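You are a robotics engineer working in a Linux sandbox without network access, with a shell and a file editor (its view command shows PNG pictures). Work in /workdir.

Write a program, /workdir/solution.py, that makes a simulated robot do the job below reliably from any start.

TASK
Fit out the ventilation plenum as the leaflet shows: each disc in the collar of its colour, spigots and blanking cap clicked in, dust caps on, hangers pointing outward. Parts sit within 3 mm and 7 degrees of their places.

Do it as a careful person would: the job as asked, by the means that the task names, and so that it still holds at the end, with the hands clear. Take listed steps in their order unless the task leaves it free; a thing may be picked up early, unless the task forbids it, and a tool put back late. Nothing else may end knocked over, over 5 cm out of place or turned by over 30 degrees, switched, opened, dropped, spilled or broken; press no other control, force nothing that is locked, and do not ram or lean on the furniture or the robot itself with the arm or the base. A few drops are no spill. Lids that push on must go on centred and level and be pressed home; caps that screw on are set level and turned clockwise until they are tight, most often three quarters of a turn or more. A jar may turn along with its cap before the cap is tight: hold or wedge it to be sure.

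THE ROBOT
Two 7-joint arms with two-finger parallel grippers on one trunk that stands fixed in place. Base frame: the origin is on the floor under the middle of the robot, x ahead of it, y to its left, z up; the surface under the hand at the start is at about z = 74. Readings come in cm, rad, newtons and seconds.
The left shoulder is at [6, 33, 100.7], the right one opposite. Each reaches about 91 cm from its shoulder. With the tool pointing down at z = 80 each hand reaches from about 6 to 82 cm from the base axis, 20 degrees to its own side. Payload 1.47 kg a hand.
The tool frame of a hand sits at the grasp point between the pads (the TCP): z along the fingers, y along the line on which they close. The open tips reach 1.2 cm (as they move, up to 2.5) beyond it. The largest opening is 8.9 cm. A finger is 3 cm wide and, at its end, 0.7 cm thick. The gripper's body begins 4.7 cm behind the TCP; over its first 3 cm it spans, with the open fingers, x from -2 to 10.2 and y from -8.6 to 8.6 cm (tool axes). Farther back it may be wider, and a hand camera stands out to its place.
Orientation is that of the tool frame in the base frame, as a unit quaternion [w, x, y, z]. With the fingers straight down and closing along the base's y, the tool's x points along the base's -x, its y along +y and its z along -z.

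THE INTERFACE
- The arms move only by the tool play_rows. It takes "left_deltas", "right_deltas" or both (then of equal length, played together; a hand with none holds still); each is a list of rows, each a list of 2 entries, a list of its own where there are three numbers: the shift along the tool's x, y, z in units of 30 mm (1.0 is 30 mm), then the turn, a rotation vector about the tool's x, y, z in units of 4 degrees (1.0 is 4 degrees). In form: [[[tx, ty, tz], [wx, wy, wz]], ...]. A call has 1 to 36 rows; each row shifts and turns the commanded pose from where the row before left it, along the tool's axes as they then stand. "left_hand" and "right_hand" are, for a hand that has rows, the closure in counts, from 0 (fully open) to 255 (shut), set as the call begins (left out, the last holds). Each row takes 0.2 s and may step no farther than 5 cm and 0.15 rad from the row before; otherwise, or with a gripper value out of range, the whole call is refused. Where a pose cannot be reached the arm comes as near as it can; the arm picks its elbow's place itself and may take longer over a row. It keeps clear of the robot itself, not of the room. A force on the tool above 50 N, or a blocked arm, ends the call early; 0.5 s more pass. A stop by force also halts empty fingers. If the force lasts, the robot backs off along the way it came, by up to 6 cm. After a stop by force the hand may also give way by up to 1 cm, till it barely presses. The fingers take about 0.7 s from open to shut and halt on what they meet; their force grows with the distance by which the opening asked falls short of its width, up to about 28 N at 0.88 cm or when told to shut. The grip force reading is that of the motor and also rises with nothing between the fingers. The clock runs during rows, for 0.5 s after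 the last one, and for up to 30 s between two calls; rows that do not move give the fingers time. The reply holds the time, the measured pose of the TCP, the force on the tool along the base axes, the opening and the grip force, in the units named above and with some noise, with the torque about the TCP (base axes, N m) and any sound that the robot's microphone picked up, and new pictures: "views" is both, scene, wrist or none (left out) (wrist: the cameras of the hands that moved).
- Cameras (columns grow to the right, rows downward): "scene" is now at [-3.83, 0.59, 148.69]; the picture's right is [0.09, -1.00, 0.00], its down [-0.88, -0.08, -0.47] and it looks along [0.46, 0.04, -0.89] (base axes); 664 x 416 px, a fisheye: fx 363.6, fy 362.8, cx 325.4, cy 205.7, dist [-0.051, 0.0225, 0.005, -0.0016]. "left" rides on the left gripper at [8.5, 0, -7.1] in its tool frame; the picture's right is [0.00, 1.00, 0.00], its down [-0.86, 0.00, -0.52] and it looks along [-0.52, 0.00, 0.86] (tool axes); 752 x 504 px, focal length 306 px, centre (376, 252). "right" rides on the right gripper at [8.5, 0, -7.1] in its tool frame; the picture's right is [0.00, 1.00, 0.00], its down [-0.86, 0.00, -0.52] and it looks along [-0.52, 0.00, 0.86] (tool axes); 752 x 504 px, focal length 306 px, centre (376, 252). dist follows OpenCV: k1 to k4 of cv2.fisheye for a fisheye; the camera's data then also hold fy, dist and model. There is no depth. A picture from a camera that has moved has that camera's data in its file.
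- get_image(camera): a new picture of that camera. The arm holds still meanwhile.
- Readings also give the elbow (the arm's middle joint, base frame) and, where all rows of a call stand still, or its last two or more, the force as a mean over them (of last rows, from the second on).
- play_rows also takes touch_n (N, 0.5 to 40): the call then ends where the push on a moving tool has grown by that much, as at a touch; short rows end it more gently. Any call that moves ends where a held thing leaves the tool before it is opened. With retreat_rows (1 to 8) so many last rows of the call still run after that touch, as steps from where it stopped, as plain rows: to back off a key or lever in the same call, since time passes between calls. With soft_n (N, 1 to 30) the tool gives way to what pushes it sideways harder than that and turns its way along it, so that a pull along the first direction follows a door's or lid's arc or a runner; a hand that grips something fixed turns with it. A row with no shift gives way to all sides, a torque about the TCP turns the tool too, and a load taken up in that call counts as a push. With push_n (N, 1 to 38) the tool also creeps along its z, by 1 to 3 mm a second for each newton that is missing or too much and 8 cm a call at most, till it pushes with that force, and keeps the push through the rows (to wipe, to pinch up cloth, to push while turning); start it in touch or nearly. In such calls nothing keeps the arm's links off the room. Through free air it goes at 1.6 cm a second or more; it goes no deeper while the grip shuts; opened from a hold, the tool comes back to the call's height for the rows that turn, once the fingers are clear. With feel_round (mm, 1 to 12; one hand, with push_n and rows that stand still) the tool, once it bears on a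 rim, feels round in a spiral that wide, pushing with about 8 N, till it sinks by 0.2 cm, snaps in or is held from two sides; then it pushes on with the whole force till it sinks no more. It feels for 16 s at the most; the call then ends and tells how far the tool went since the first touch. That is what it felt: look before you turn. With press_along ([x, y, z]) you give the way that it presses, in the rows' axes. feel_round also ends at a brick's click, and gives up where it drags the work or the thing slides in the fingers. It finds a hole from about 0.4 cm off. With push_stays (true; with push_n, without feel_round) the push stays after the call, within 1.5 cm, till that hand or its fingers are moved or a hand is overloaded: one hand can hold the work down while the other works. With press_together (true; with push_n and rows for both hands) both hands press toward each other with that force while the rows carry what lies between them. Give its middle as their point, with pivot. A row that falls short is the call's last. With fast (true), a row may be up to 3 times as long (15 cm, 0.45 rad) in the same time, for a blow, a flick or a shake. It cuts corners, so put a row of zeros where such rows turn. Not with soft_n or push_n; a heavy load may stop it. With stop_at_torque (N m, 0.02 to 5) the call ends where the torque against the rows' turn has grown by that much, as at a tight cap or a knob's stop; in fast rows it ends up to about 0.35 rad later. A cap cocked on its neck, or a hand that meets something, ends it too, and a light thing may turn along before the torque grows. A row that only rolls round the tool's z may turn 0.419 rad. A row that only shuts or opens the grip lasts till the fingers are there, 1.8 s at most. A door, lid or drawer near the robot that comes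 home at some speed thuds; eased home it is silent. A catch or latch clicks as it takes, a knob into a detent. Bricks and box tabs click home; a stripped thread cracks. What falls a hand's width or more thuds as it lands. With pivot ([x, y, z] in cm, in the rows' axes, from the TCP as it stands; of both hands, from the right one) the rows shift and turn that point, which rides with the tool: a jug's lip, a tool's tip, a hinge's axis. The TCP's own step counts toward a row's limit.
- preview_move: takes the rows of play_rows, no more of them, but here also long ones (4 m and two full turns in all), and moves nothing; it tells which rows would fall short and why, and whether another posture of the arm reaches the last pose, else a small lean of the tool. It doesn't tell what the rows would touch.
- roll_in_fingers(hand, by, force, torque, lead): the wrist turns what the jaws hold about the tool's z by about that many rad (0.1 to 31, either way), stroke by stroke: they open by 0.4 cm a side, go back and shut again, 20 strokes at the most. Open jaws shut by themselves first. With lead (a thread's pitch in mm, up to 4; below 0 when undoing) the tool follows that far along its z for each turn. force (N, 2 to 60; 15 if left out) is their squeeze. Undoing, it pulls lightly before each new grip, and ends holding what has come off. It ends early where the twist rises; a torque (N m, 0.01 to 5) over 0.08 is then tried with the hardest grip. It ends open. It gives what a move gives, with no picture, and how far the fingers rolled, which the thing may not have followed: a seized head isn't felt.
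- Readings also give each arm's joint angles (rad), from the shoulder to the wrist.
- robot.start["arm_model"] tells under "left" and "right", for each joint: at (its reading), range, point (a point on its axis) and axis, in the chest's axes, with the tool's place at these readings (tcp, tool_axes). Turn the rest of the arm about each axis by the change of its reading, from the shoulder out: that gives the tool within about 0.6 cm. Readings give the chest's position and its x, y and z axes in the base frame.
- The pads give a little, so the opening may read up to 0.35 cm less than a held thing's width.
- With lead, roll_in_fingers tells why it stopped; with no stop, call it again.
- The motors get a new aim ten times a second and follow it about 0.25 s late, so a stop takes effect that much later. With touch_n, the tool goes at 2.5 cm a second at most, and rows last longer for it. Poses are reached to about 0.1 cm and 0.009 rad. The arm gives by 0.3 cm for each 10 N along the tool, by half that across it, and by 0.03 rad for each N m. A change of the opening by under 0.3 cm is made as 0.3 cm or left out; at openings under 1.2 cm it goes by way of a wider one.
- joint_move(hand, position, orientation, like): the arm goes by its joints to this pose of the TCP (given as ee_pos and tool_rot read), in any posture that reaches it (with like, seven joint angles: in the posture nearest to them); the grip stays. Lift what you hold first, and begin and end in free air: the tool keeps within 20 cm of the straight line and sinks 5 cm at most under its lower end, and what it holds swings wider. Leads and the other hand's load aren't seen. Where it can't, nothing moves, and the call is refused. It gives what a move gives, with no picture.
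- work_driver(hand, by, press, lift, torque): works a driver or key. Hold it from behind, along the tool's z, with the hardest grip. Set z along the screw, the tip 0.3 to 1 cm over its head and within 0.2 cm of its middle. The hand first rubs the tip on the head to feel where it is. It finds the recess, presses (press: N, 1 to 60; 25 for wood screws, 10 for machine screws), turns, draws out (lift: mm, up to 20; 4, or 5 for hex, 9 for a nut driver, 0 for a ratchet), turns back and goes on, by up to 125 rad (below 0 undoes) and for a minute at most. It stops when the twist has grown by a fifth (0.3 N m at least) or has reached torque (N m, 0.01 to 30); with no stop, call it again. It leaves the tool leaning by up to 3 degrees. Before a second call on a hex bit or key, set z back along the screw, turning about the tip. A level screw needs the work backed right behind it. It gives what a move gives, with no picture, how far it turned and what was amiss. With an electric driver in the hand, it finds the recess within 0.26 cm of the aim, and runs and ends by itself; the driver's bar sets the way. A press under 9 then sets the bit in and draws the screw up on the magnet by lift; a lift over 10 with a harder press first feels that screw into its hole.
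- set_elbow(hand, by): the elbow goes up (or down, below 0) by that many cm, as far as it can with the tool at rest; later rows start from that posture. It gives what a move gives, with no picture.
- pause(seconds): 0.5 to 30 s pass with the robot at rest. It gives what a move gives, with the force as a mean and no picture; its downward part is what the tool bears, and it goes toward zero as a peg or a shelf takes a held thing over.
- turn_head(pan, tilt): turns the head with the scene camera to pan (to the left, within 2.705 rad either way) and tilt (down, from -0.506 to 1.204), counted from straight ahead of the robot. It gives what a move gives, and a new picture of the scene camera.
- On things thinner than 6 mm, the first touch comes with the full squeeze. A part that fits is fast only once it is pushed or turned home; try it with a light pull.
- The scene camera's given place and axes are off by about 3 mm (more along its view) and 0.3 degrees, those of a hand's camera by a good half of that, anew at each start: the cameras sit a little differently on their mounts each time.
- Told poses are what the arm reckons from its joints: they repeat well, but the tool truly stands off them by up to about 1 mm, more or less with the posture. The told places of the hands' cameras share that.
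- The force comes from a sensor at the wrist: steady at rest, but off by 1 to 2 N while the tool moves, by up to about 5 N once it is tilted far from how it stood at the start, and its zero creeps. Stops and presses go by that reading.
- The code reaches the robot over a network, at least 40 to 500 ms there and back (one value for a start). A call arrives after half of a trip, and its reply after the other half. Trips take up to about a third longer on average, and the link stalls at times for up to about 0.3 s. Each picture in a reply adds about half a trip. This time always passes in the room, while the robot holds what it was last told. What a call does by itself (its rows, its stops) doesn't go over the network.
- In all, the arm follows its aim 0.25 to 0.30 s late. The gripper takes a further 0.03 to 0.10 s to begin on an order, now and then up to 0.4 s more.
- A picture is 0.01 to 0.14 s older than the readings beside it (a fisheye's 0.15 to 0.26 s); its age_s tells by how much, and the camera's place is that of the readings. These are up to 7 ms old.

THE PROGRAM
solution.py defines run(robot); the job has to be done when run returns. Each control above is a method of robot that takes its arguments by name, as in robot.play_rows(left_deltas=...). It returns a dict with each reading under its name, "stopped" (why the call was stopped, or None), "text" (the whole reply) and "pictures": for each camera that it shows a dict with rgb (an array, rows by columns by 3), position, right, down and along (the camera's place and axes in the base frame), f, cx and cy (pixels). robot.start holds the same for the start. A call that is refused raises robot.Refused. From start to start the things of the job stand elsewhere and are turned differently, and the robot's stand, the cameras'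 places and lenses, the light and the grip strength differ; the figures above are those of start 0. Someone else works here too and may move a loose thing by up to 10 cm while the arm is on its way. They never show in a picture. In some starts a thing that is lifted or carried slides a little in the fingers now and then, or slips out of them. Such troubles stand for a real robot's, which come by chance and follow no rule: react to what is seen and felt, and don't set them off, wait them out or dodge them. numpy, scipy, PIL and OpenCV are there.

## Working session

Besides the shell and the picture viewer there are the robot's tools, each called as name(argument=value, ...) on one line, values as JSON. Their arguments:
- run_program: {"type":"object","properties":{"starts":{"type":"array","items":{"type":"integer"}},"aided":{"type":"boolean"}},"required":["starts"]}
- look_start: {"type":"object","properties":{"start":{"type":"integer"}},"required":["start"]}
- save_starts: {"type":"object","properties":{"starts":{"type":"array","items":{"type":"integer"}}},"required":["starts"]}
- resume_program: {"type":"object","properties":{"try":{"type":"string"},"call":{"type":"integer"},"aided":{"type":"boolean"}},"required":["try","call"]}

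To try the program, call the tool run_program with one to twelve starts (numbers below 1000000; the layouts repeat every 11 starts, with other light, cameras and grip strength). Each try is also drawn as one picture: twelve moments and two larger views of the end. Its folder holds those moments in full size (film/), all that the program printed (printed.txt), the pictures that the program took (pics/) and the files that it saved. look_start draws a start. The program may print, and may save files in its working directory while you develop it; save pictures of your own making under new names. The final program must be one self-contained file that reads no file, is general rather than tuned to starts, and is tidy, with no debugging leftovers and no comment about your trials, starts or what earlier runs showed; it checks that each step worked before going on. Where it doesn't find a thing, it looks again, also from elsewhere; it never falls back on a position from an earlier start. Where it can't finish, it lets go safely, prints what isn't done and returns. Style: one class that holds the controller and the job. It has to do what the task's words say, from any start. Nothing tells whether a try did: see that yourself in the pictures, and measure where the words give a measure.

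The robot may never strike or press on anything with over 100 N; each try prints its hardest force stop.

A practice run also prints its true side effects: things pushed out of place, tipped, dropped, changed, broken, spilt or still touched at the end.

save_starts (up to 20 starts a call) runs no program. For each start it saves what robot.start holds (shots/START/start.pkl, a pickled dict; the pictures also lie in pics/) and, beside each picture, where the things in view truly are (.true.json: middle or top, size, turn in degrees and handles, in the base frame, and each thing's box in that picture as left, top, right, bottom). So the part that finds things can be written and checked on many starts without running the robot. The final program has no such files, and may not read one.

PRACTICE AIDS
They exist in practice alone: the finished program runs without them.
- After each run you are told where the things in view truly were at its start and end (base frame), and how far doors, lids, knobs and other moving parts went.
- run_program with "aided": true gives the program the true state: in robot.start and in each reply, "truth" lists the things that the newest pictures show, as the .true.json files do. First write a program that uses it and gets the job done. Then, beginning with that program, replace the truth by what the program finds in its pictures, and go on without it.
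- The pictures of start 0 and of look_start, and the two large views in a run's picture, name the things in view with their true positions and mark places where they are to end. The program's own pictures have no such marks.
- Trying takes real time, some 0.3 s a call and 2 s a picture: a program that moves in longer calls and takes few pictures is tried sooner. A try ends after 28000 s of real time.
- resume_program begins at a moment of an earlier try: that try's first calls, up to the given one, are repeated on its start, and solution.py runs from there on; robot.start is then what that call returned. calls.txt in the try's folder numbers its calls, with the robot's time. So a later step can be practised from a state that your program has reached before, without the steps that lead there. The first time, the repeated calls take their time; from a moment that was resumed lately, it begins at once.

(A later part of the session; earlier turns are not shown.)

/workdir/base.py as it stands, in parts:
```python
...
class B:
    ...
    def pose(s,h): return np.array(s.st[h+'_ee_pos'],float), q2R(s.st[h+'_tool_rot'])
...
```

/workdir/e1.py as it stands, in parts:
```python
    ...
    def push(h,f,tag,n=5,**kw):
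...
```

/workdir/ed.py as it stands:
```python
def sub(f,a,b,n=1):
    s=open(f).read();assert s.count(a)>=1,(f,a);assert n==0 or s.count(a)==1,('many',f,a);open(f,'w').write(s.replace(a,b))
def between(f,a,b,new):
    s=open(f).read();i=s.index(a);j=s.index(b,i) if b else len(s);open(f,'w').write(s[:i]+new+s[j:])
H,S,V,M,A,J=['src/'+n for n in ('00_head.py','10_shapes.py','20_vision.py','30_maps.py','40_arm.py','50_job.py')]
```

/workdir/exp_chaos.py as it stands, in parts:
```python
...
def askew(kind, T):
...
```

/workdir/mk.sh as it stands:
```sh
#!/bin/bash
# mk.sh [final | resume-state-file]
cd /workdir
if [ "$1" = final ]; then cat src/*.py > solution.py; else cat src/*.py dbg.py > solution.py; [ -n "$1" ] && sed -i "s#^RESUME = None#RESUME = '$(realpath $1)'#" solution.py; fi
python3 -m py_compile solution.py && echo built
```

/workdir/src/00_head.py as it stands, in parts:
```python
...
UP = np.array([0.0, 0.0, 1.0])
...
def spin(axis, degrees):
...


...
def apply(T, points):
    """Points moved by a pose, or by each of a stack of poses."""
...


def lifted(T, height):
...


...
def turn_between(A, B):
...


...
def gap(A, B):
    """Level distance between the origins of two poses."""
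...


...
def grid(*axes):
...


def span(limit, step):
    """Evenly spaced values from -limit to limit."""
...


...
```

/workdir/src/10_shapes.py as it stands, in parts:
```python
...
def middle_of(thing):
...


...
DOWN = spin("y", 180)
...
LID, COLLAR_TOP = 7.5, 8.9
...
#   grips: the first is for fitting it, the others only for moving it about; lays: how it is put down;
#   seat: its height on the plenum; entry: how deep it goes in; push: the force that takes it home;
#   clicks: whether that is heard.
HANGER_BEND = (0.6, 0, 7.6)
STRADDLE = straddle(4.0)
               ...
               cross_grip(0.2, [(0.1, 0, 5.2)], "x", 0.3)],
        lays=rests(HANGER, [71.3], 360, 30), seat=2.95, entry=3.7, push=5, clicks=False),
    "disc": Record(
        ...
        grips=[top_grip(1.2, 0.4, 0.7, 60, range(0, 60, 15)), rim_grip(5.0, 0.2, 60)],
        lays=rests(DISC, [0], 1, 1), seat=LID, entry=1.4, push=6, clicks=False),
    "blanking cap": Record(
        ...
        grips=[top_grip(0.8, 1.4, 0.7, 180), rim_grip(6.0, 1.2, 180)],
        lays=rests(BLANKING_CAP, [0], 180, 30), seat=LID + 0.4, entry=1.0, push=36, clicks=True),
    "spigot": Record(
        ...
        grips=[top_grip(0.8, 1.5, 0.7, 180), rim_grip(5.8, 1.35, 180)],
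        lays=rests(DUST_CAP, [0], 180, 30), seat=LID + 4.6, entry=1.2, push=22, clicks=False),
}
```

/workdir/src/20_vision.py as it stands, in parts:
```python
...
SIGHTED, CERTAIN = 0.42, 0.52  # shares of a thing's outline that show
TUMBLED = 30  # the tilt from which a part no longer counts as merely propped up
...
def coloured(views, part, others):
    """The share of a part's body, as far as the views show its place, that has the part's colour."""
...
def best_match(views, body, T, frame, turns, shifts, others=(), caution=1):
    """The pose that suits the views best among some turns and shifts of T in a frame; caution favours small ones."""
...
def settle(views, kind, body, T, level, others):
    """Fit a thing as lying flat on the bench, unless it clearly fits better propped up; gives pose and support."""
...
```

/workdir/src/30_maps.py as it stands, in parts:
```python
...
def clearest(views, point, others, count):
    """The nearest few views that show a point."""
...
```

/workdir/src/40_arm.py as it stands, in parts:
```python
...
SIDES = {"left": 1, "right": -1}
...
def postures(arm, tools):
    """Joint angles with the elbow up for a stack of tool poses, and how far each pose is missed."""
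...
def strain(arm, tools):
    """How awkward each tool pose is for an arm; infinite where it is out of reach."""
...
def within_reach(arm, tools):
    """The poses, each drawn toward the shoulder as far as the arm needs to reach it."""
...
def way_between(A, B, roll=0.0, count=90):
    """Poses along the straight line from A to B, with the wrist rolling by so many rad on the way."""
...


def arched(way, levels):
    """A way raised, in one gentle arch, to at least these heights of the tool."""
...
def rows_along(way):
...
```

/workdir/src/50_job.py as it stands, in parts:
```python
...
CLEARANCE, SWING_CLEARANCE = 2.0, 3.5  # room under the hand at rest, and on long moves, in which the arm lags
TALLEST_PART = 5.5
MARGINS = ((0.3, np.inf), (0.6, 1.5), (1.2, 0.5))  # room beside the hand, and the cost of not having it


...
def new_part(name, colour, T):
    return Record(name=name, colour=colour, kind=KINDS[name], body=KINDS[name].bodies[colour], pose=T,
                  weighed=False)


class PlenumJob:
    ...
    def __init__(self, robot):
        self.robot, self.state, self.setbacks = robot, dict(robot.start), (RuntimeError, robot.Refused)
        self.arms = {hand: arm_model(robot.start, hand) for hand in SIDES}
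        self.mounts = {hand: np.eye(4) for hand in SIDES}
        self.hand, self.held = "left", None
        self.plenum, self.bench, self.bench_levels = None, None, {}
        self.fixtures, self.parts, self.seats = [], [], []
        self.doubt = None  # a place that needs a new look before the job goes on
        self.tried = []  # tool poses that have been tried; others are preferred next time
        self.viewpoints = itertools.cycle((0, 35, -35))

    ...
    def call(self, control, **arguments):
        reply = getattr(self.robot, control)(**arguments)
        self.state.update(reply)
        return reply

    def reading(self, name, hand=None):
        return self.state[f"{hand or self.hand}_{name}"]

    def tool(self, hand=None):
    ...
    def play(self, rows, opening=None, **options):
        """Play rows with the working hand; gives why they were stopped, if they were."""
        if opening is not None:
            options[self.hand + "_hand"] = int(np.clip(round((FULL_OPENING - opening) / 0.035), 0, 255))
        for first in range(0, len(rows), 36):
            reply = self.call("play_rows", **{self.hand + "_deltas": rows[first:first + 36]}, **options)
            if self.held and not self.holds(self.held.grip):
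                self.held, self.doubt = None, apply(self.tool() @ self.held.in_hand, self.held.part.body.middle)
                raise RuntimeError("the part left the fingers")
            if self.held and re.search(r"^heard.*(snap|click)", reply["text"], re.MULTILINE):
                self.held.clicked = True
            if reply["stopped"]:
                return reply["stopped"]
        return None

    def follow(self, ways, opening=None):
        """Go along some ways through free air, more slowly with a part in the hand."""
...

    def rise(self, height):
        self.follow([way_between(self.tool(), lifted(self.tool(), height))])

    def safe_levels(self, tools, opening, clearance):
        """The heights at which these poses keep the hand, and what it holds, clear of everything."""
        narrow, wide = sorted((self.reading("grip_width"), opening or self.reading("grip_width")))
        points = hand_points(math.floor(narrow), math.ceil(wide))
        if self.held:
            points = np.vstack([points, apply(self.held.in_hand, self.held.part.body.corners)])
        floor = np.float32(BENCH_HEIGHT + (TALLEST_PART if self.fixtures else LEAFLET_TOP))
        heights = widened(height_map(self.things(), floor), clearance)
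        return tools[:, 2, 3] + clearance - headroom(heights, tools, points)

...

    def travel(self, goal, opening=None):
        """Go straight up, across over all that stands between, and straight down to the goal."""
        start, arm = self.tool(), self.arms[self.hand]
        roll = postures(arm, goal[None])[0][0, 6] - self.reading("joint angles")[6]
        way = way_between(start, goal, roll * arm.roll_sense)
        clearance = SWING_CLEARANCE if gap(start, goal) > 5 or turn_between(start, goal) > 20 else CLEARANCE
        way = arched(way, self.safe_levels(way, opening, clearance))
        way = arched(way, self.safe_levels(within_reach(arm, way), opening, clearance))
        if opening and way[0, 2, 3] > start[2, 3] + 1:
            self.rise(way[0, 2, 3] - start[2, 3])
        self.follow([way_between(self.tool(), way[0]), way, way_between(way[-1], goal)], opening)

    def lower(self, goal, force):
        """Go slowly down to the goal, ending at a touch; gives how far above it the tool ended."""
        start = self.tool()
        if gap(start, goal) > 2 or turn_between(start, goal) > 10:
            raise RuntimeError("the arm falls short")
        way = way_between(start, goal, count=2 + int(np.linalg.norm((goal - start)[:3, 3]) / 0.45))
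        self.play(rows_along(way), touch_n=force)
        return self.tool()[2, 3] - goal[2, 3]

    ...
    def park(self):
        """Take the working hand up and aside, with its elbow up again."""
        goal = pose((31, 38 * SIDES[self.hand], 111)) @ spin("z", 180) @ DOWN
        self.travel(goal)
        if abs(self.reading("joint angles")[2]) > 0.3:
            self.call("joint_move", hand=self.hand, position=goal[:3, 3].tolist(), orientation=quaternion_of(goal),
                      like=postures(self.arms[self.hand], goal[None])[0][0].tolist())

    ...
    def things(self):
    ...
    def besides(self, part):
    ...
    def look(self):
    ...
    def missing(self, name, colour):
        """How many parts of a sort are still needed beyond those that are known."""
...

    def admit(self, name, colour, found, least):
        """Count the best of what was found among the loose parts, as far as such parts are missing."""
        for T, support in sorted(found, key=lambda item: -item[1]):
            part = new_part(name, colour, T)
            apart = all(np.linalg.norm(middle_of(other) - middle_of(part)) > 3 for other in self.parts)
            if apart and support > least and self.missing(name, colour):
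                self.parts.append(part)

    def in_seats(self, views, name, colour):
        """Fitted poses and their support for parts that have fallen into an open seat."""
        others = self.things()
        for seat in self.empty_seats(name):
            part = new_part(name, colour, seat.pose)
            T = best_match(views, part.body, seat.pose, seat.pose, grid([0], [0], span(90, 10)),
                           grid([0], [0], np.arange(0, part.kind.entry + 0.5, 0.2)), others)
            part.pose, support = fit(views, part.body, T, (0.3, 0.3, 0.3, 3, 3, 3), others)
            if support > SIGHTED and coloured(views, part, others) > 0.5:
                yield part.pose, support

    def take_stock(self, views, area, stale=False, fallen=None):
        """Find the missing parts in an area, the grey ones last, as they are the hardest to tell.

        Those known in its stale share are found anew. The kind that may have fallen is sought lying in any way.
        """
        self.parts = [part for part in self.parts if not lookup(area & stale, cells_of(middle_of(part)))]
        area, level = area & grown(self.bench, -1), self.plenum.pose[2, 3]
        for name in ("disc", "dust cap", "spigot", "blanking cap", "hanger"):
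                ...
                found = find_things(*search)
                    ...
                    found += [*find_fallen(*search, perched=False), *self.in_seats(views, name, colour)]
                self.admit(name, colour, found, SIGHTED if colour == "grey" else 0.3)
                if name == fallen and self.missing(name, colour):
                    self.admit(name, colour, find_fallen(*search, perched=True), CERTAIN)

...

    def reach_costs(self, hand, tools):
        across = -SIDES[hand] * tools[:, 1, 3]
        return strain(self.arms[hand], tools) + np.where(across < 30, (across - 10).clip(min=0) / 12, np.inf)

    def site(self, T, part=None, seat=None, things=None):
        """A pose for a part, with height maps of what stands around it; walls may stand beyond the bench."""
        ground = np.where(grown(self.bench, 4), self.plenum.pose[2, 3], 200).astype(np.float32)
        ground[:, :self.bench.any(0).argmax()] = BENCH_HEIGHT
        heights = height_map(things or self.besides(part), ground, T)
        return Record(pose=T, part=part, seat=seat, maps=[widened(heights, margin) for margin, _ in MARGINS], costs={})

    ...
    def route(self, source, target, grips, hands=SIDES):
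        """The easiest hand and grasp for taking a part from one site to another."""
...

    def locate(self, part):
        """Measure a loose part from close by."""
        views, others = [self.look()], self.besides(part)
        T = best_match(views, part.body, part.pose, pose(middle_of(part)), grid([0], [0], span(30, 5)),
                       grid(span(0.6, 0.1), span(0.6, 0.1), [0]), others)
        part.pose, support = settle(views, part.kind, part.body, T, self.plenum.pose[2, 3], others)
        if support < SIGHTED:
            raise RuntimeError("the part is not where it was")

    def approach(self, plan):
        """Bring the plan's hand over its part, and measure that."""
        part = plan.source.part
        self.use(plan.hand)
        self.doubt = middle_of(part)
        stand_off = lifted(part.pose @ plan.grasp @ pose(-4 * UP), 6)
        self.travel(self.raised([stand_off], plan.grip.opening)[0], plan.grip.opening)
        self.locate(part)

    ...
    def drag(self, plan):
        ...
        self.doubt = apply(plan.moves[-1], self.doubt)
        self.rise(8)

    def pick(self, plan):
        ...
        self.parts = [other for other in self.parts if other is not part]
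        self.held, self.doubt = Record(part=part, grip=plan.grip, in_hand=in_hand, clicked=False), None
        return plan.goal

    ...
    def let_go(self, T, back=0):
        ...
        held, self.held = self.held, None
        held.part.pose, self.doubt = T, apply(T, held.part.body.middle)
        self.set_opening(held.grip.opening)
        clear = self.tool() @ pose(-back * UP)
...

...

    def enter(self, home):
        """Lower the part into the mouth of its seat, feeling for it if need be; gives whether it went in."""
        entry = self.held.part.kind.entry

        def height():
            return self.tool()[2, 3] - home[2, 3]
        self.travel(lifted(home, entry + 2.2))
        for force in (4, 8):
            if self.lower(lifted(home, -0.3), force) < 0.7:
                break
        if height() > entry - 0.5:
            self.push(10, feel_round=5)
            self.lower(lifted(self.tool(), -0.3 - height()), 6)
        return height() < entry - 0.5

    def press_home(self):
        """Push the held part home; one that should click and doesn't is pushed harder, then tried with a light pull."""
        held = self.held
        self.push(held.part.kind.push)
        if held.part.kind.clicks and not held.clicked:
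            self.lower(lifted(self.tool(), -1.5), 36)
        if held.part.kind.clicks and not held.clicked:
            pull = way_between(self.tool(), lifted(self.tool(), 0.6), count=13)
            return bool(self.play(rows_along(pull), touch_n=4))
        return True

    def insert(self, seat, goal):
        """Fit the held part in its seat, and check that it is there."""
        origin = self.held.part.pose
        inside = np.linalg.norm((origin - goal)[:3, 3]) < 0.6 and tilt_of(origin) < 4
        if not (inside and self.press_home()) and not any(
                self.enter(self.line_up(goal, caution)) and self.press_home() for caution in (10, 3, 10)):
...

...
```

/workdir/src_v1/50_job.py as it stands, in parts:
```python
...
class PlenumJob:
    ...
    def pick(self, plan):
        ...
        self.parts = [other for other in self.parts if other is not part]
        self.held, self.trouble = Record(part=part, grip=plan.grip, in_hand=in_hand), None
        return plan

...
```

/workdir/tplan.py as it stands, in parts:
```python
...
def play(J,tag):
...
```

```bash
cd /workdir; rm -rf src_v5; cp -r src src_v5; cat > e9.py <<'E'
from ed import *
sub(J,'''TALLEST_PART = 5.5
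''','''TALLEST_PART = 5.5
PARKED = np.array([31.0, 38.0, 111.0])  # where the left hand waits; the right one waits opposite
''')
sub(J,'''pose=T,
                  weighed=False)''','''pose=T,
                  weighed=False, views=[])''')
sub(J,'''        self.tried = []  # tool''','''        self.click_due = False  # whether a part that clicks is still to be pressed home, or has popped out
        self.tried = []  # tool''')
sub(J,'''        self.state.update(reply)
        return reply
''','''        self.state.update(reply)
        for sound in re.findall("snap|click|pop", "".join(re.findall("(?m)^heard.*", reply["text"]))):
            self.click_due = sound == "pop"
        return reply
''')
sub(J,'''            if self.held and re.search(r"^heard.*(snap|click)", reply["text"], re.MULTILINE):
                self.held.clicked = True
''','')
between(J,'    def rise(self','    def safe_levels','''    def shift(self, by):
        self.follow([way_between(self.tool(), pose(by) @ self.tool())])

''')
between(J,'    def travel(self','    def lower(','''    def cross_over(self, goal, opening):
        """Go straight up, across over all that stands between, and straight down to the goal."""
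        start, arm = self.tool(), self.arms[self.hand]
        roll = postures(arm, goal[None])[0][0, 6] - self.reading("joint angles")[6]
        way = way_between(start, goal, roll * arm.roll_sense)
        clearance = SWING_CLEARANCE if gap(start, goal) > 5 or turn_between(start, goal) > 20 else CLEARANCE
        way = arched(way, self.safe_levels(way, opening, clearance))
        way = arched(way, self.safe_levels(within_reach(arm, way), opening, clearance))
        if opening and way[0, 2, 3] > start[2, 3] + 1:
            self.shift((way[0] - start)[:3, 3])
        self.follow([way_between(self.tool(), way[0]), way, way_between(way[-1], goal)], opening)

    def travel(self, goal, opening=None):
        """Go to the goal; if the arm falls short on the way, set out once more from there."""
        for _ in range(2):
            self.cross_over(goal, opening)
            if "out of reach" not in self.state["text"]:
                return
            if "other arm" in self.state["text"]:
                self.shift((3, 7 * SIDES[self.hand], 1))

''')
sub(J,'''        goal = pose((31, 38 * SIDES[self.hand], 111)) @ spin("z", 180) @ DOWN
        self.travel(goal)
''','''        goal = pose(PARKED * (1, SIDES[self.hand], 1)) @ spin("z", 180) @ DOWN
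        self.travel(goal)
        if gap(self.tool(), goal) > 8:
            raise RuntimeError("the hand does not get clear")
''')
sub(J,'self.rise(8)','self.shift(8 * UP)')
between(J,'    def reach_costs(','    def site(','''    def reach_costs(self, hand, tools):
        """How awkward each tool pose is for a hand; infinite where it is out of reach or near the parked arm."""
        points = apply(tools, [(0, 0, 0), (5, 0, -7), (0, 0, -14), (0, 0, -28)]) * (1, -SIDES[hand], 1)
        across, offsets = points[:, 0, 1], points - PARKED
        apart = np.hypot(offsets[..., 0].clip(min=0), offsets[..., 1]).min(1)
        crossing = (across - 10).clip(min=0) / 12 + (25 - apart).clip(min=0) / 8
        return strain(self.arms[hand], tools) + np.where((across < 30) & (apart > 17), crossing, np.inf)

''')
between(J,'    def admit(','    def in_seats(','''    def admit(self, views, name, colour, found, least):
        """Count the best of what was found among the loose parts, as far as such parts are missing."""
        for T, support in sorted(found, key=lambda item: -item[1]):
            part = new_part(name, colour, T)
            apart = all(np.linalg.norm(middle_of(other) - middle_of(part)) > 3 for other in self.parts)
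            if apart and support > least and self.missing(name, colour):
                if askew(part.kind, T) > TUMBLED:
                    part.views = clearest(views, middle_of(part), self.things(), 3)
                self.parts.append(part)

''')
sub(J,'self.admit(name, colour, found,','self.admit(views, name, colour, found,')
sub(J,'self.admit(name, colour, find_fallen','self.admit(views, name, colour, find_fallen')
between(J,'    def locate(','    def approach(','''    def locate(self, part):
        """Measure a loose part from close by; if it has tumbled, the views in which it was found count too."""
        views, others = [self.look(), *part.views], self.besides(part)
        T = best_match(views, part.body, part.pose, pose(middle_of(part)), grid([0], [0], span(30, 5)),
                       grid(span(0.6, 0.1), span(0.6, 0.1), [0]), others)
        part.pose, support = settle(views, part.kind, part.body, T, self.plenum.pose[2, 3], others)
        if support < SIGHTED or part.views and coloured(views[:1], part, others) < 0.4:
            raise RuntimeError("the part is not where it was")

''')
sub(J,'''        part = plan.source.part
        self.approach(plan)
        plan = self.route(self.site(part.pose, part), plan.target, [plan.grip], [plan.hand])
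        if plan.cost == np.inf:
            raise RuntimeError("there is no room for the fingers")
''','''        part, expected = plan.source.part, middle_of(plan.source.part)
        self.approach(plan)
        renewed = self.route(self.site(part.pose, part), plan.target, [plan.grip], [plan.hand])
        if renewed.cost < np.inf:
            plan = renewed
        elif np.linalg.norm(middle_of(part) - expected) > 0.3:
            raise RuntimeError("there is no room for the fingers")
''')
sub(J,'in_hand=in_hand, clicked=False), None','in_hand=in_hand), None')
sub(J,'''        held.part.pose, self.doubt = T, apply(T, held.part.body.middle)
''','''        held.part.pose, held.part.views, self.doubt = T, [], apply(T, held.part.body.middle)
''')
between(J,'    def enter(','    def insert(','''    def enter(self, home):
        """Lower the part into the mouth of its seat, feeling for it if need be; gives whether it went in."""
        kind = self.held.part.kind

        def height():
            return self.tool()[2, 3] - home[2, 3]
        self.travel(lifted(home, kind.entry + 2.2))
        if self.lower(lifted(home, -0.3), 4) > 0.7:
            self.push(10)
        if height() > kind.inside:
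            self.push(10, feel_round=5)
            self.lower(lifted(self.tool(), -0.3 - height()), 6)
        return height() < kind.inside

    def press_home(self):
        """Push the held part home, harder if a click stays out; without one, a light pull tells whether it is fast."""
        kind = self.held.part.kind
        self.push(CLICK_FORCE if self.click_due else kind.push)
        if self.click_due:
            self.lower(lifted(self.tool(), -1.5), CLICK_FORCE)
        if self.click_due and kind.clicks:
            pull = way_between(self.tool(), lifted(self.tool(), 0.6), count=13)
            self.click_due = not self.play(rows_along(pull), touch_n=4)
        return not (self.click_due and kind.clicks)

''')
sub(J,'''        origin = self.held.part.pose
''','''        origin = self.held.part.pose
        self.click_due |= self.held.part.kind.clicks
''')
sub(S,'''#   seat: its height on the plenum; entry: how deep it goes in; push: the force that takes it home;
#   clicks: whether that is heard.
''','''#   seat: its height on the plenum; entry: how deep it goes in; inside: how far above its seat it is past the rim;
#   push: the force that takes it home; clicks: whether that is heard.
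CLICK_FORCE = 36
''')
sub(S,'entry=3.7, push=5','entry=3.7, inside=3.2, push=5')
sub(S,'entry=1.4, push=6','entry=1.4, inside=0.9, push=6')
sub(S,'seat=LID + 0.4, entry=1.0, push=36, clicks=True','seat=LID + 0.4, entry=1.0, inside=0.5, push=CLICK_FORCE, clicks=True',0)
sub(S,'entry=1.2, push=22','entry=1.2, inside=1.0, push=22')
E
python3 e9.py && ./mk.sh && awk 'length>120{print FILENAME": "FNR}' src/*.py; grep -n "heard" runs/015_start8/log.txt | head -3; awk '$1>=225 && $1<=232' runs/015_start8/log.txt | cut -c1-250 | grep play; export OMP_NUM_THREADS=1 OPENBLAS_NUM_THREADS=1; (python3 tplan.py 0 1 2 3 4 5 > o0.txt 2>&1 & python3 tplan.py 6 7 8 9 10 > o1.txt 2>&1; wait); cat o0.txt o1.txt
```

```text
built
400: 157  335.1    . play left=[6] push_n=36 > l [62.07 -5.79 85.95] F[-16.1, 15.7, 36.2] w0.81 heard: snap
440: 170  361.1    . play left=[6] push_n=36 > l [53.81  2.52 85.45] F[-15.5, 10.9, 35.9] w5.59 heard: snap
484: 187  393.7    . play right=[6] push_n=36 > r [ 53.71 -14.47  85.49] F[-18.8, -7.4, 36.6] w5.56 heard: snap
 226  467.5    . play left=[3] > l [61.95  2.62 89.25] F[-0.1, 0.1, -0.7] w5.56 q[ 0.4  0.5  0.1  1.6 -0.1  0.9  0. ] e[ 23.  25. 124.] 
 227  470.2    . play left=[8] touch_n=4 > l [62.02  2.65 86.14] F[-0.2, 0.2, 0.4] w5.56 stopped in row 8 (left hand): the force on the tool changed by as much as was asked; the commanded pose now lies on the row's line, as far along as th
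 228  472.2    . play left=[6] push_n=36 > l [62.19  2.57 85.67] F[-13.6, 8.2, 32.7] w5.56 
 229  473.6    . play left=[4] touch_n=36 > l [62.15  2.57 85.59] F[-2.6, 0.9, 3.0] w5.56 heard: snap | stopped in row 4 (left hand): the force on the tool passed its limit at 54 N (the readings are from after the stop); the commanded pose is now the
 230  475.2    . play left=[1] left_hand=57 > l [62.15  2.57 85.58] F[0.0, -0.1, -0.3] w6.89 
 231  476.7    . play left=[3] > l [62.1   2.69 95.47] F[0.1, 0.5, -0.9] w6.89 q[ 0.4  0.4  0.1  1.5 -0.1  1.   0. ] e[ 22.  26. 125.] 
0 ok 18 4 s: hang l 5 (58,-0) L49
1 ok 21 10 s: DRAG r 10 [ 71. -12.]->[ 75. -15.] turn 20 | hang r 4 (78,-19) L11 VIA w4.0 | hang r 4 (61,-29) L11 VIA w4.0
2 ok 22 10 s: DRAG r 16 [ 62. -19.]->[ 60. -22.] turn 40 | hang r 6 (59,-27) L11 VIA w4.0 | DRAG r 9 [ 70. -11.]->[ 74. -12.] turn -20 | hang r 7 (71,-16) L4 VIA w4.0 | dust r 5 (44,-5) L20
3 ok 21 7 s: DRAG r 11 [ 72. -17.]->[ 78. -18.] turn -20 | hang r 5 (81,-32) L11 VIA w4.0 | hang r 3 (82,-19) L11 VIA w4.0
4 ok 18 4 s: 
5 ok 19 5 s: hang r 5 (63,-25) L24 | hang r 5 (51,-26) L24 | dust r 4 (56,-13) L30 | dust l 3 (58,31) L20 VIA w5.8
6 ok 21 7 s: DRAG r 9 [ 55. -15.]->[ 52. -16.] turn 20 | hang r 6 (48,-19) L11 VIA w4.0 | hang l 5 (44,-23) L21 VIA w4.0
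7 ok 20 5 s: hang l 5 (35,-21) L11 VIA w4.0 | hang r 3 (63,-0) L11 VIA w4.0
8 ok 20 6 s: hang r 7 (77,5) L11 VIA w4.0 | hang r 7 (46,-32) L11 VIA w4.0
9 ok 21 8 s: DRAG l 9 [73.  8.]->[76.  6.] turn 20 | hang l 4 (78,2) L11 VIA w4.0 | hang l 4 (40,-17) L11 VIA w4.0 | spig r 4 (85,-14) L30
10 ok 20 6 s: hang r 6 (71,-22) L5 VIA w4.0 | hang r 11 (72,-30) L10 VIA w4.0 | disc r 4 (78,-1) L20
```

```bash
cd /workdir; export OMP_NUM_THREADS=1 OPENBLAS_NUM_THREADS=1; (timeout 550 python3 ttumble.py $(seq 0 2 29) > o0.txt 2>&1 & timeout 550 python3 ttumble.py $(seq 1 2 29) > o1.txt 2>&1; wait); cut -c1-220 o0.txt o1.txt; ./mk.sh && cat exp_chaos.py >> solution.py
```

```text
0 hanger ok 91deg at [53. -4.] wall 5 3s: r13 w0.2 L1/57 91>34>0 d0.4 | r4 w4.0 L11/11 0>0>0 d0.0 | SEAT 1 L34
2 blanking cap ok 145deg at [73. 35.] wall 23 3s: l17 w6.0 L35/70 145>40>0 d0.8 | SEAT 0 L0
4 dust cap ok 145deg at [48. 42.] wall 19 3s: l17 w5.8 L35/70 145>40>0 d0.7 | SEAT 1 L0
6 disc ok 136deg at [49. 38.] wall 21 2s: l19 w5.0 L27/63 136>47>0 d1.3 | SEAT 0 L0
8 spigot ok 59deg at [ 73. -28.] wall 11 1s: r3 w5.6 L19/60 59>0>0 d0.0 | SEAT 0 L0
10 hanger ok 161deg at [ 56. -23.] wall 6 4s: DRAG 18 [-2. -4.] | r50 w4.0 L1/70 161>91>162 d0.0 | r32 w4.0 L31/70 162>61>0 d0.0 | SEAT 2 L39
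12 blanking cap ok 146deg at [72. 23.] wall 16 3s: l31 w6.0 L16/70 146>80>0 d0.3 | SEAT 0 L0
14 dust cap ok 145deg at [46. 13.] wall 7 10s: l24 w5.8 L11/70 145>70>68 d0.5 | l11 w5.8 L19/35 68>15>0 d0.7 | SEAT 1 L0
16 disc ok 136deg at [65. 25.] wall 3 2s: DRAG 14 [6. 8.] | l18 w5.0 L27/70 136>40>0 d1.7 | SEAT 0 L0
18 spigot ok 93deg at [30.  8.] wall 6 1s: r5 w5.6 L35/60 93>0>0 d0.0 | SEAT 0 L0
20 hanger ok 161deg at [ 47. -27.] wall 27 3s: r30 w4.0 L30/70 161>61>0 d0.0 | SEAT 2 L39
22 blanking cap ok 125deg at [43. 46.] wall 18 3s: l19 w6.0 L20/66 125>46>0 d1.3 | SEAT 1 L10
24 dust cap ok 145deg at [46. 13.] wall 3 9s: r21 w5.8 L18/70 145>60>67 d0.5 | r12 w5.8 L20/35 67>15>0 d0.7 | SEAT 1 L0
26 disc ok 136deg at [ 30. -11.] wall 10 2s: l16 w5.0 L37/70 136>30>0 d1.8 | SEAT 0 L0
28 spigot ok 94deg at [70. 23.] wall 7 3s: l14 w5.6 L8/70 94>20>0 d0.0 | SEAT 0 L0
1 disc ok 136deg at [77. 23.] wall 18 2s: l17 w5.0 L27/70 136>40>0 d1.4 | SEAT 0 L0
3 spigot ok 93deg at [ 50. -22.] wall 8 1s: r4 w5.6 L26/70 93>0>0 d0.0 | SEAT 0 L0
5 hanger ok 161deg at [ 62. -20.] wall 16 4s: l36 w4.0 L30/66 161>66>0 d0.1 | SEAT 2 L34
7 blanking cap ok 125deg at [35. 28.] wall 11 3s: l20 w6.0 L14/70 125>50>0 d0.6 | SEAT 1 L10
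9 dust cap ok 67deg at [ 47. -17.] wall 13 1s: l4 w5.8 L37/30 67>0>0 d0.0 | SEAT 0 L0
11 disc ok 137deg at [ 47. -23.] wall 23 2s: DRAG 15 [14. -8.] | r20 w5.0 L17/70 137>50>0 d1.2 | SEAT 0 L0
13 spigot ok 180deg at [43. 12.] wall 6 3s: l25 w5.6 L40/70 180>70>94 d0.0 | l7 w5.6 L25/70 94>0>0 d0.0 | SEAT 0 L0
15 hanger ok 91deg at [ 51. -18.] wall 15 3s: r13 w0.2 L1/57 91>34>0 d0.4 | SEAT 2 L34
17 blanking cap ok 145deg at [42. 29.] wall 12 3s: l19 w6.0 L28/70 145>50>0 d0.6 | SEAT 0 L0
19 dust cap ok 68deg at [65. 15.] wall 8 4s: l11 w5.8 L19/42 68>18>0 d1.0 | SEAT 1 L0
21 disc ok 136deg at [47. 26.] wall 14 2s: l15 w5.0 L67/42 136>28>0 d1.6 | SEAT 0 L0
23 spigot ok 94deg at [41.  4.] wall 6 1s: l4 w5.6 L33/70 94>0>0 d0.0 | SEAT 1 L0
25 hanger ok 161deg at [ 60. -31.] wall 20 3s: DRAG 15 [-6.  2.] | r31 w4.0 L30/70 161>61>0 d0.0 | SEAT 1 L34
27 blanking cap ok 146deg at [48. 42.] wall 19 3s: l19 w6.0 L26/70 146>50>0 d0.6 | SEAT 0 L0
29 dust cap ok 145deg at [26. 12.] wall 8 4s: l16 w5.8 L35/70 145>40>0 d0.7 | SEAT 0 L0
built
```

run_program(starts=[15,11,18], aided=true)

```text
start 15: the program ran to its end; ended at 1604 s after 743 calls; force stops 0; side effects: none; picture: runs/019_start15/film.png
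truly, at the start (base frame, cm): green restrictor disc middle [32.7, -8.5, 75.1], turned -67.0 degrees; red dust cap middle [29.8, 6.6, 75.6], turned -136.0 degrees; blue restrictor disc middle [63.8, 20.3, 75.1], turned -116.0 degrees; red dust cap middle [44.4, -16.5, 75.6], turned 161.0 degrees; yellow restrictor disc middle [55.9, 29.4, 75.1], turned -88.0 degrees; red dust cap middle [41.3, 29.3, 75.6], turned -105.0 degrees; purple restrictor disc middle [71.1, 39.8, 75.1], turned -153.0 degrees; red dust cap middle [49.3, 48.9, 75.6], turned -20.0 degrees; orange restrictor disc middle [64.6, 11.4, 75.1], turned -164.0 degrees; red dust cap middle [35.3, -33.1, 75.6], turned -5.0 degrees; hanger bracket middle [67.2, -27.6, 74.2], turned 127.0 degrees; hanger bracket middle [36.1, -22.7, 74.2], turned 80.0 degrees; duct spigot middle [44.9, 39.2, 76.7], turned 47.0 degrees; black blanking cap middle [35.5, 57.3, 75.6], turned -95.0 degrees; duct spigot middle [34.5, 44.0, 76.7], turned 179.0 degrees; duct spigot middle [31.5, 17.8, 76.7], turned 50.0 degrees
truly, at the end (base frame, cm): red dust cap middle [43.8, 17.4, 87.8], turned 90.0 degrees; red dust cap middle [52.1, 0.4, 87.8], turned -90.0 degrees; red dust cap middle [43.8, 0.5, 87.8], turned 90.0 degrees; red dust cap middle [52.1, 17.5, 87.8], turned -90.0 degrees; red dust cap middle [43.7, 9.1, 87.8], turned 90.0 degrees; hanger bracket middle [47.6, -6.5, 81.2], turned -90.0 degrees; hanger bracket middle [47.5, 24.5, 81.2], turned 90.0 degrees; duct spigot middle [52.0, 17.5, 84.6], turned -60.0 degrees; black blanking cap middle [52.0, 9.0, 83.5], turned -90.0 degrees; duct spigot middle [43.7, 17.5, 84.6], turned -4.0 degrees; duct spigot middle [52.0, 0.5, 84.6], turned 47.0 degrees;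 duct spigot middle [43.7, 9.0, 84.6], turned 159.0 degrees; duct spigot middle [43.7, 0.5, 84.6], turned 38.0 degrees
hanger: the part left the fingers
hanger: the part left the fingers
hanger: the fingers missed the part
hanger: the part is not where it was
disc: the part is not where it was
spigot: something lies where the part was to go
spigot: the part left the fingers
The plenum is fitted out.
t 1604.4 calls 743 cpu 370 MB 169

start 11: the program ran to its end; ended at 1398 s after 656 calls; force stops 1, the hardest at 50 N; side effects: none; picture: runs/019_start11/film.png
truly, at the start (base frame, cm): green restrictor disc middle [40.9, -5.2, 75.1], turned -78.0 degrees; red dust cap middle [31.7, -7.2, 75.6], turned 161.0 degrees; blue restrictor disc middle [23.7, 16.4, 75.1], turned 45.0 degrees; red dust cap middle [47.5, -29.0, 75.6], turned -21.0 degrees; yellow restrictor disc middle [57.7, 14.7, 75.1], turned -1.0 degrees; red dust cap middle [32.4, 50.9, 75.6], turned -40.0 degrees; purple restrictor disc middle [67.6, 52.6, 75.1], turned -26.0 degrees; red dust cap middle [47.8, 60.8, 75.6], turned -32.0 degrees; orange restrictor disc middle [58.0, -28.5, 75.1], turned 143.0 degrees; red dust cap middle [28.0, 3.9, 75.6], turned 5.0 degrees; hanger bracket middle [66.6, -22.1, 74.2], turned -66.0 degrees; hanger bracket middle [58.6, 4.4, 74.2], turned 86.0 degrees; duct spigot middle [65.2, 41.3, 76.7], turned 56.0 degrees; black blanking cap middle [47.4, 46.0, 75.6], turned -10.0 degrees; duct spigot middle [59.0, 27.3, 76.7], turned 5.0 degrees; duct spigot middle [48.4, 35.0, 76.7], turned -93.0 degrees
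truly, at the end (base frame, cm): red dust cap middle [47.1, 22.5, 87.8], turned 90.0 degrees; red dust cap middle [38.8, 5.5, 87.8], turned 90.0 degrees; red dust cap middle [47.1, 5.5, 87.8], turned -90.0 degrees; red dust cap middle [38.8, 22.5, 87.8], turned -90.0 degrees; red dust cap middle [38.8, 14.1, 87.8], turned -90.0 degrees; hanger bracket middle [42.6, -1.5, 81.2], turned -90.0 degrees; hanger bracket middle [42.5, 29.5, 81.2], turned 90.0 degrees; duct spigot middle [38.7, 22.5, 84.6], turned -77.0 degrees; black blanking cap middle [47.0, 14.0, 83.5], turned 90.0 degrees; duct spigot middle [47.0, 22.5, 84.6], turned -41.0 degrees; duct spigot middle [38.7, 14.0, 84.6], turned -166.0 degrees; duct spigot middle [47.0, 5.5, 84.6], turned -35.0 degrees; duct spigot middle [38.7, 5.5, 84.6], turned -116.0 degrees
chaos setback the fingers missed the part
blanking cap: the arm falls short
blanking cap: the part is not where it was
chaos setback the arm falls short
chaos setback there is no room for the fingers
dust cap: the part left the fingers
The plenum is fitted out.
t 1398.1 calls 656 cpu 252 MB 158

start 18: the program ran to its end; ended at 1322 s after 618 calls; force stops 0; side effects: none; picture: runs/019_start18/film.png
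truly, at the start (base frame, cm): green restrictor disc middle [63.1, -34.7, 75.1], turned -121.0 degrees; red dust cap middle [43.7, -29.6, 75.6], turned 92.0 degrees; blue restrictor disc middle [27.4, 25.9, 75.1], turned 13.0 degrees; red dust cap middle [26.6, -10.0, 75.6], turned 15.0 degrees; yellow restrictor disc middle [59.9, 16.0, 75.1], turned 18.0 degrees; red dust cap middle [27.8, -0.5, 75.6], turned 53.0 degrees; purple restrictor disc middle [39.3, 54.7, 75.1], turned -42.0 degrees; red dust cap middle [37.1, 34.8, 75.6], turned 39.0 degrees; orange restrictor disc middle [27.6, -19.7, 75.1], turned -23.0 degrees; red dust cap middle [30.7, -30.5, 75.6], turned -30.0 degrees; hanger bracket middle [36.9, -16.8, 74.2], turned 65.0 degrees; hanger bracket middle [58.1, 0.8, 74.2], turned 164.0 degrees; duct spigot middle [59.6, 32.4, 76.7], turned 179.0 degrees; black blanking cap middle [26.6, 51.0, 75.6], turned -46.0 degrees; duct spigot middle [51.7, 55.6, 76.7], turned -8.0 degrees; duct spigot middle [28.6, 10.4, 76.7], turned 32.0 degrees
truly, at the end (base frame, cm): red dust cap middle [38.7, 4.1, 87.8], turned 90.0 degrees; red dust cap middle [47.1, -4.6, 87.8], turned -91.0 degrees; red dust cap middle [38.8, -4.6, 87.8], turned 90.0 degrees; red dust cap middle [47.1, 12.5, 87.8], turned -90.0 degrees; red dust cap middle [38.7, 12.4, 87.8], turned -90.0 degrees; hanger bracket middle [42.5, 19.5, 81.2], turned 90.0 degrees; hanger bracket middle [42.5, -11.5, 81.2], turned -90.0 degrees; duct spigot middle [47.0, 12.5, 84.6], turned 120.0 degrees; black blanking cap middle [47.0, 4.0, 83.5], turned 90.0 degrees; duct spigot middle [38.8, -4.5, 84.6], turned 132.0 degrees; duct spigot middle [47.1, -4.5, 84.6], turned 28.0 degrees; duct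 spigot middle [38.7, 12.5, 84.6], turned 158.0 degrees; duct spigot middle [38.7, 4.0, 84.6], turned -116.0 degrees
chaos setback the fingers missed the part
blanking cap: the part is not where it was
chaos setback the part left the fingers
chaos setback the part left the fingers
The plenum is fitted out.
t 1321.7 calls 618 cpu 259 MB 167
```

```bash
cd /workdir && ls && cat mk.sh && wc -l src/* && ls runs | tail -20
```

```text
__pycache__
base.py
bench.py
cal0.pkl
cal0L.npy
dbg.py
dv.py
e1.py
e2.py
e3.py
e4.py
e5.py
e6.py
e7.py
e8.py
e9.py
ed.py
exp.py
exp_chaos.py
exp_drop.py
fall.py
held.py
kin.py
lib.py
mg.py
mk.sh
mont.py
o0.txt
o1.txt
pics
runs
shots
sm.py
solution.py
src
src_v1
src_v2
src_v3
src_v4
src_v5
start0
t1.py
t10.py
t11.py
t12.py
t13.py
t14.py
t2.py
t3.py
t4.py
t5.py
t6.py
t7.py
t8.py
t9.py
tplan.py
ttumble.py
u1.py
u10.py
u11.py
u12.py
u13.py
u14.py
u15.py
u16.py
u17.py
u2.py
u3.py
u4.py
u5.py
u6.py
u7.py
u8.py
u9.py
v
v.png
v0.png
v1.png
w0.pkl
w1.pkl
w10.pkl
w2.pkl
w3.pkl
w4.pkl
w5.pkl
w6.pkl
w7.pkl
w8.pkl
w9.pkl
#!/bin/bash
# mk.sh [final | resume-state-file]
cd /workdir
if [ "$1" = final ]; then cat src/*.py > solution.py; else cat src/*.py dbg.py > solution.py; [ -n "$1" ] && sed -i "s#^RESUME = None#RESUME = '$(realpath $1)'#" solution.py; fi
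python3 -m py_compile solution.py && echo built
  100 src/00_head.py
  273 src/10_shapes.py
  272 src/20_vision.py
  207 src/30_maps.py
   92 src/40_arm.py
  686 src/50_job.py
 1630 total
010_start2
011_start2
012_start2
013_start2
014_start2
015_start0
015_start1
015_start2
015_start7
015_start8
016_start4
016_start5
016_start6
017_start7
018_start3
018_start4
018_start6
019_start11
019_start15
019_start18
```

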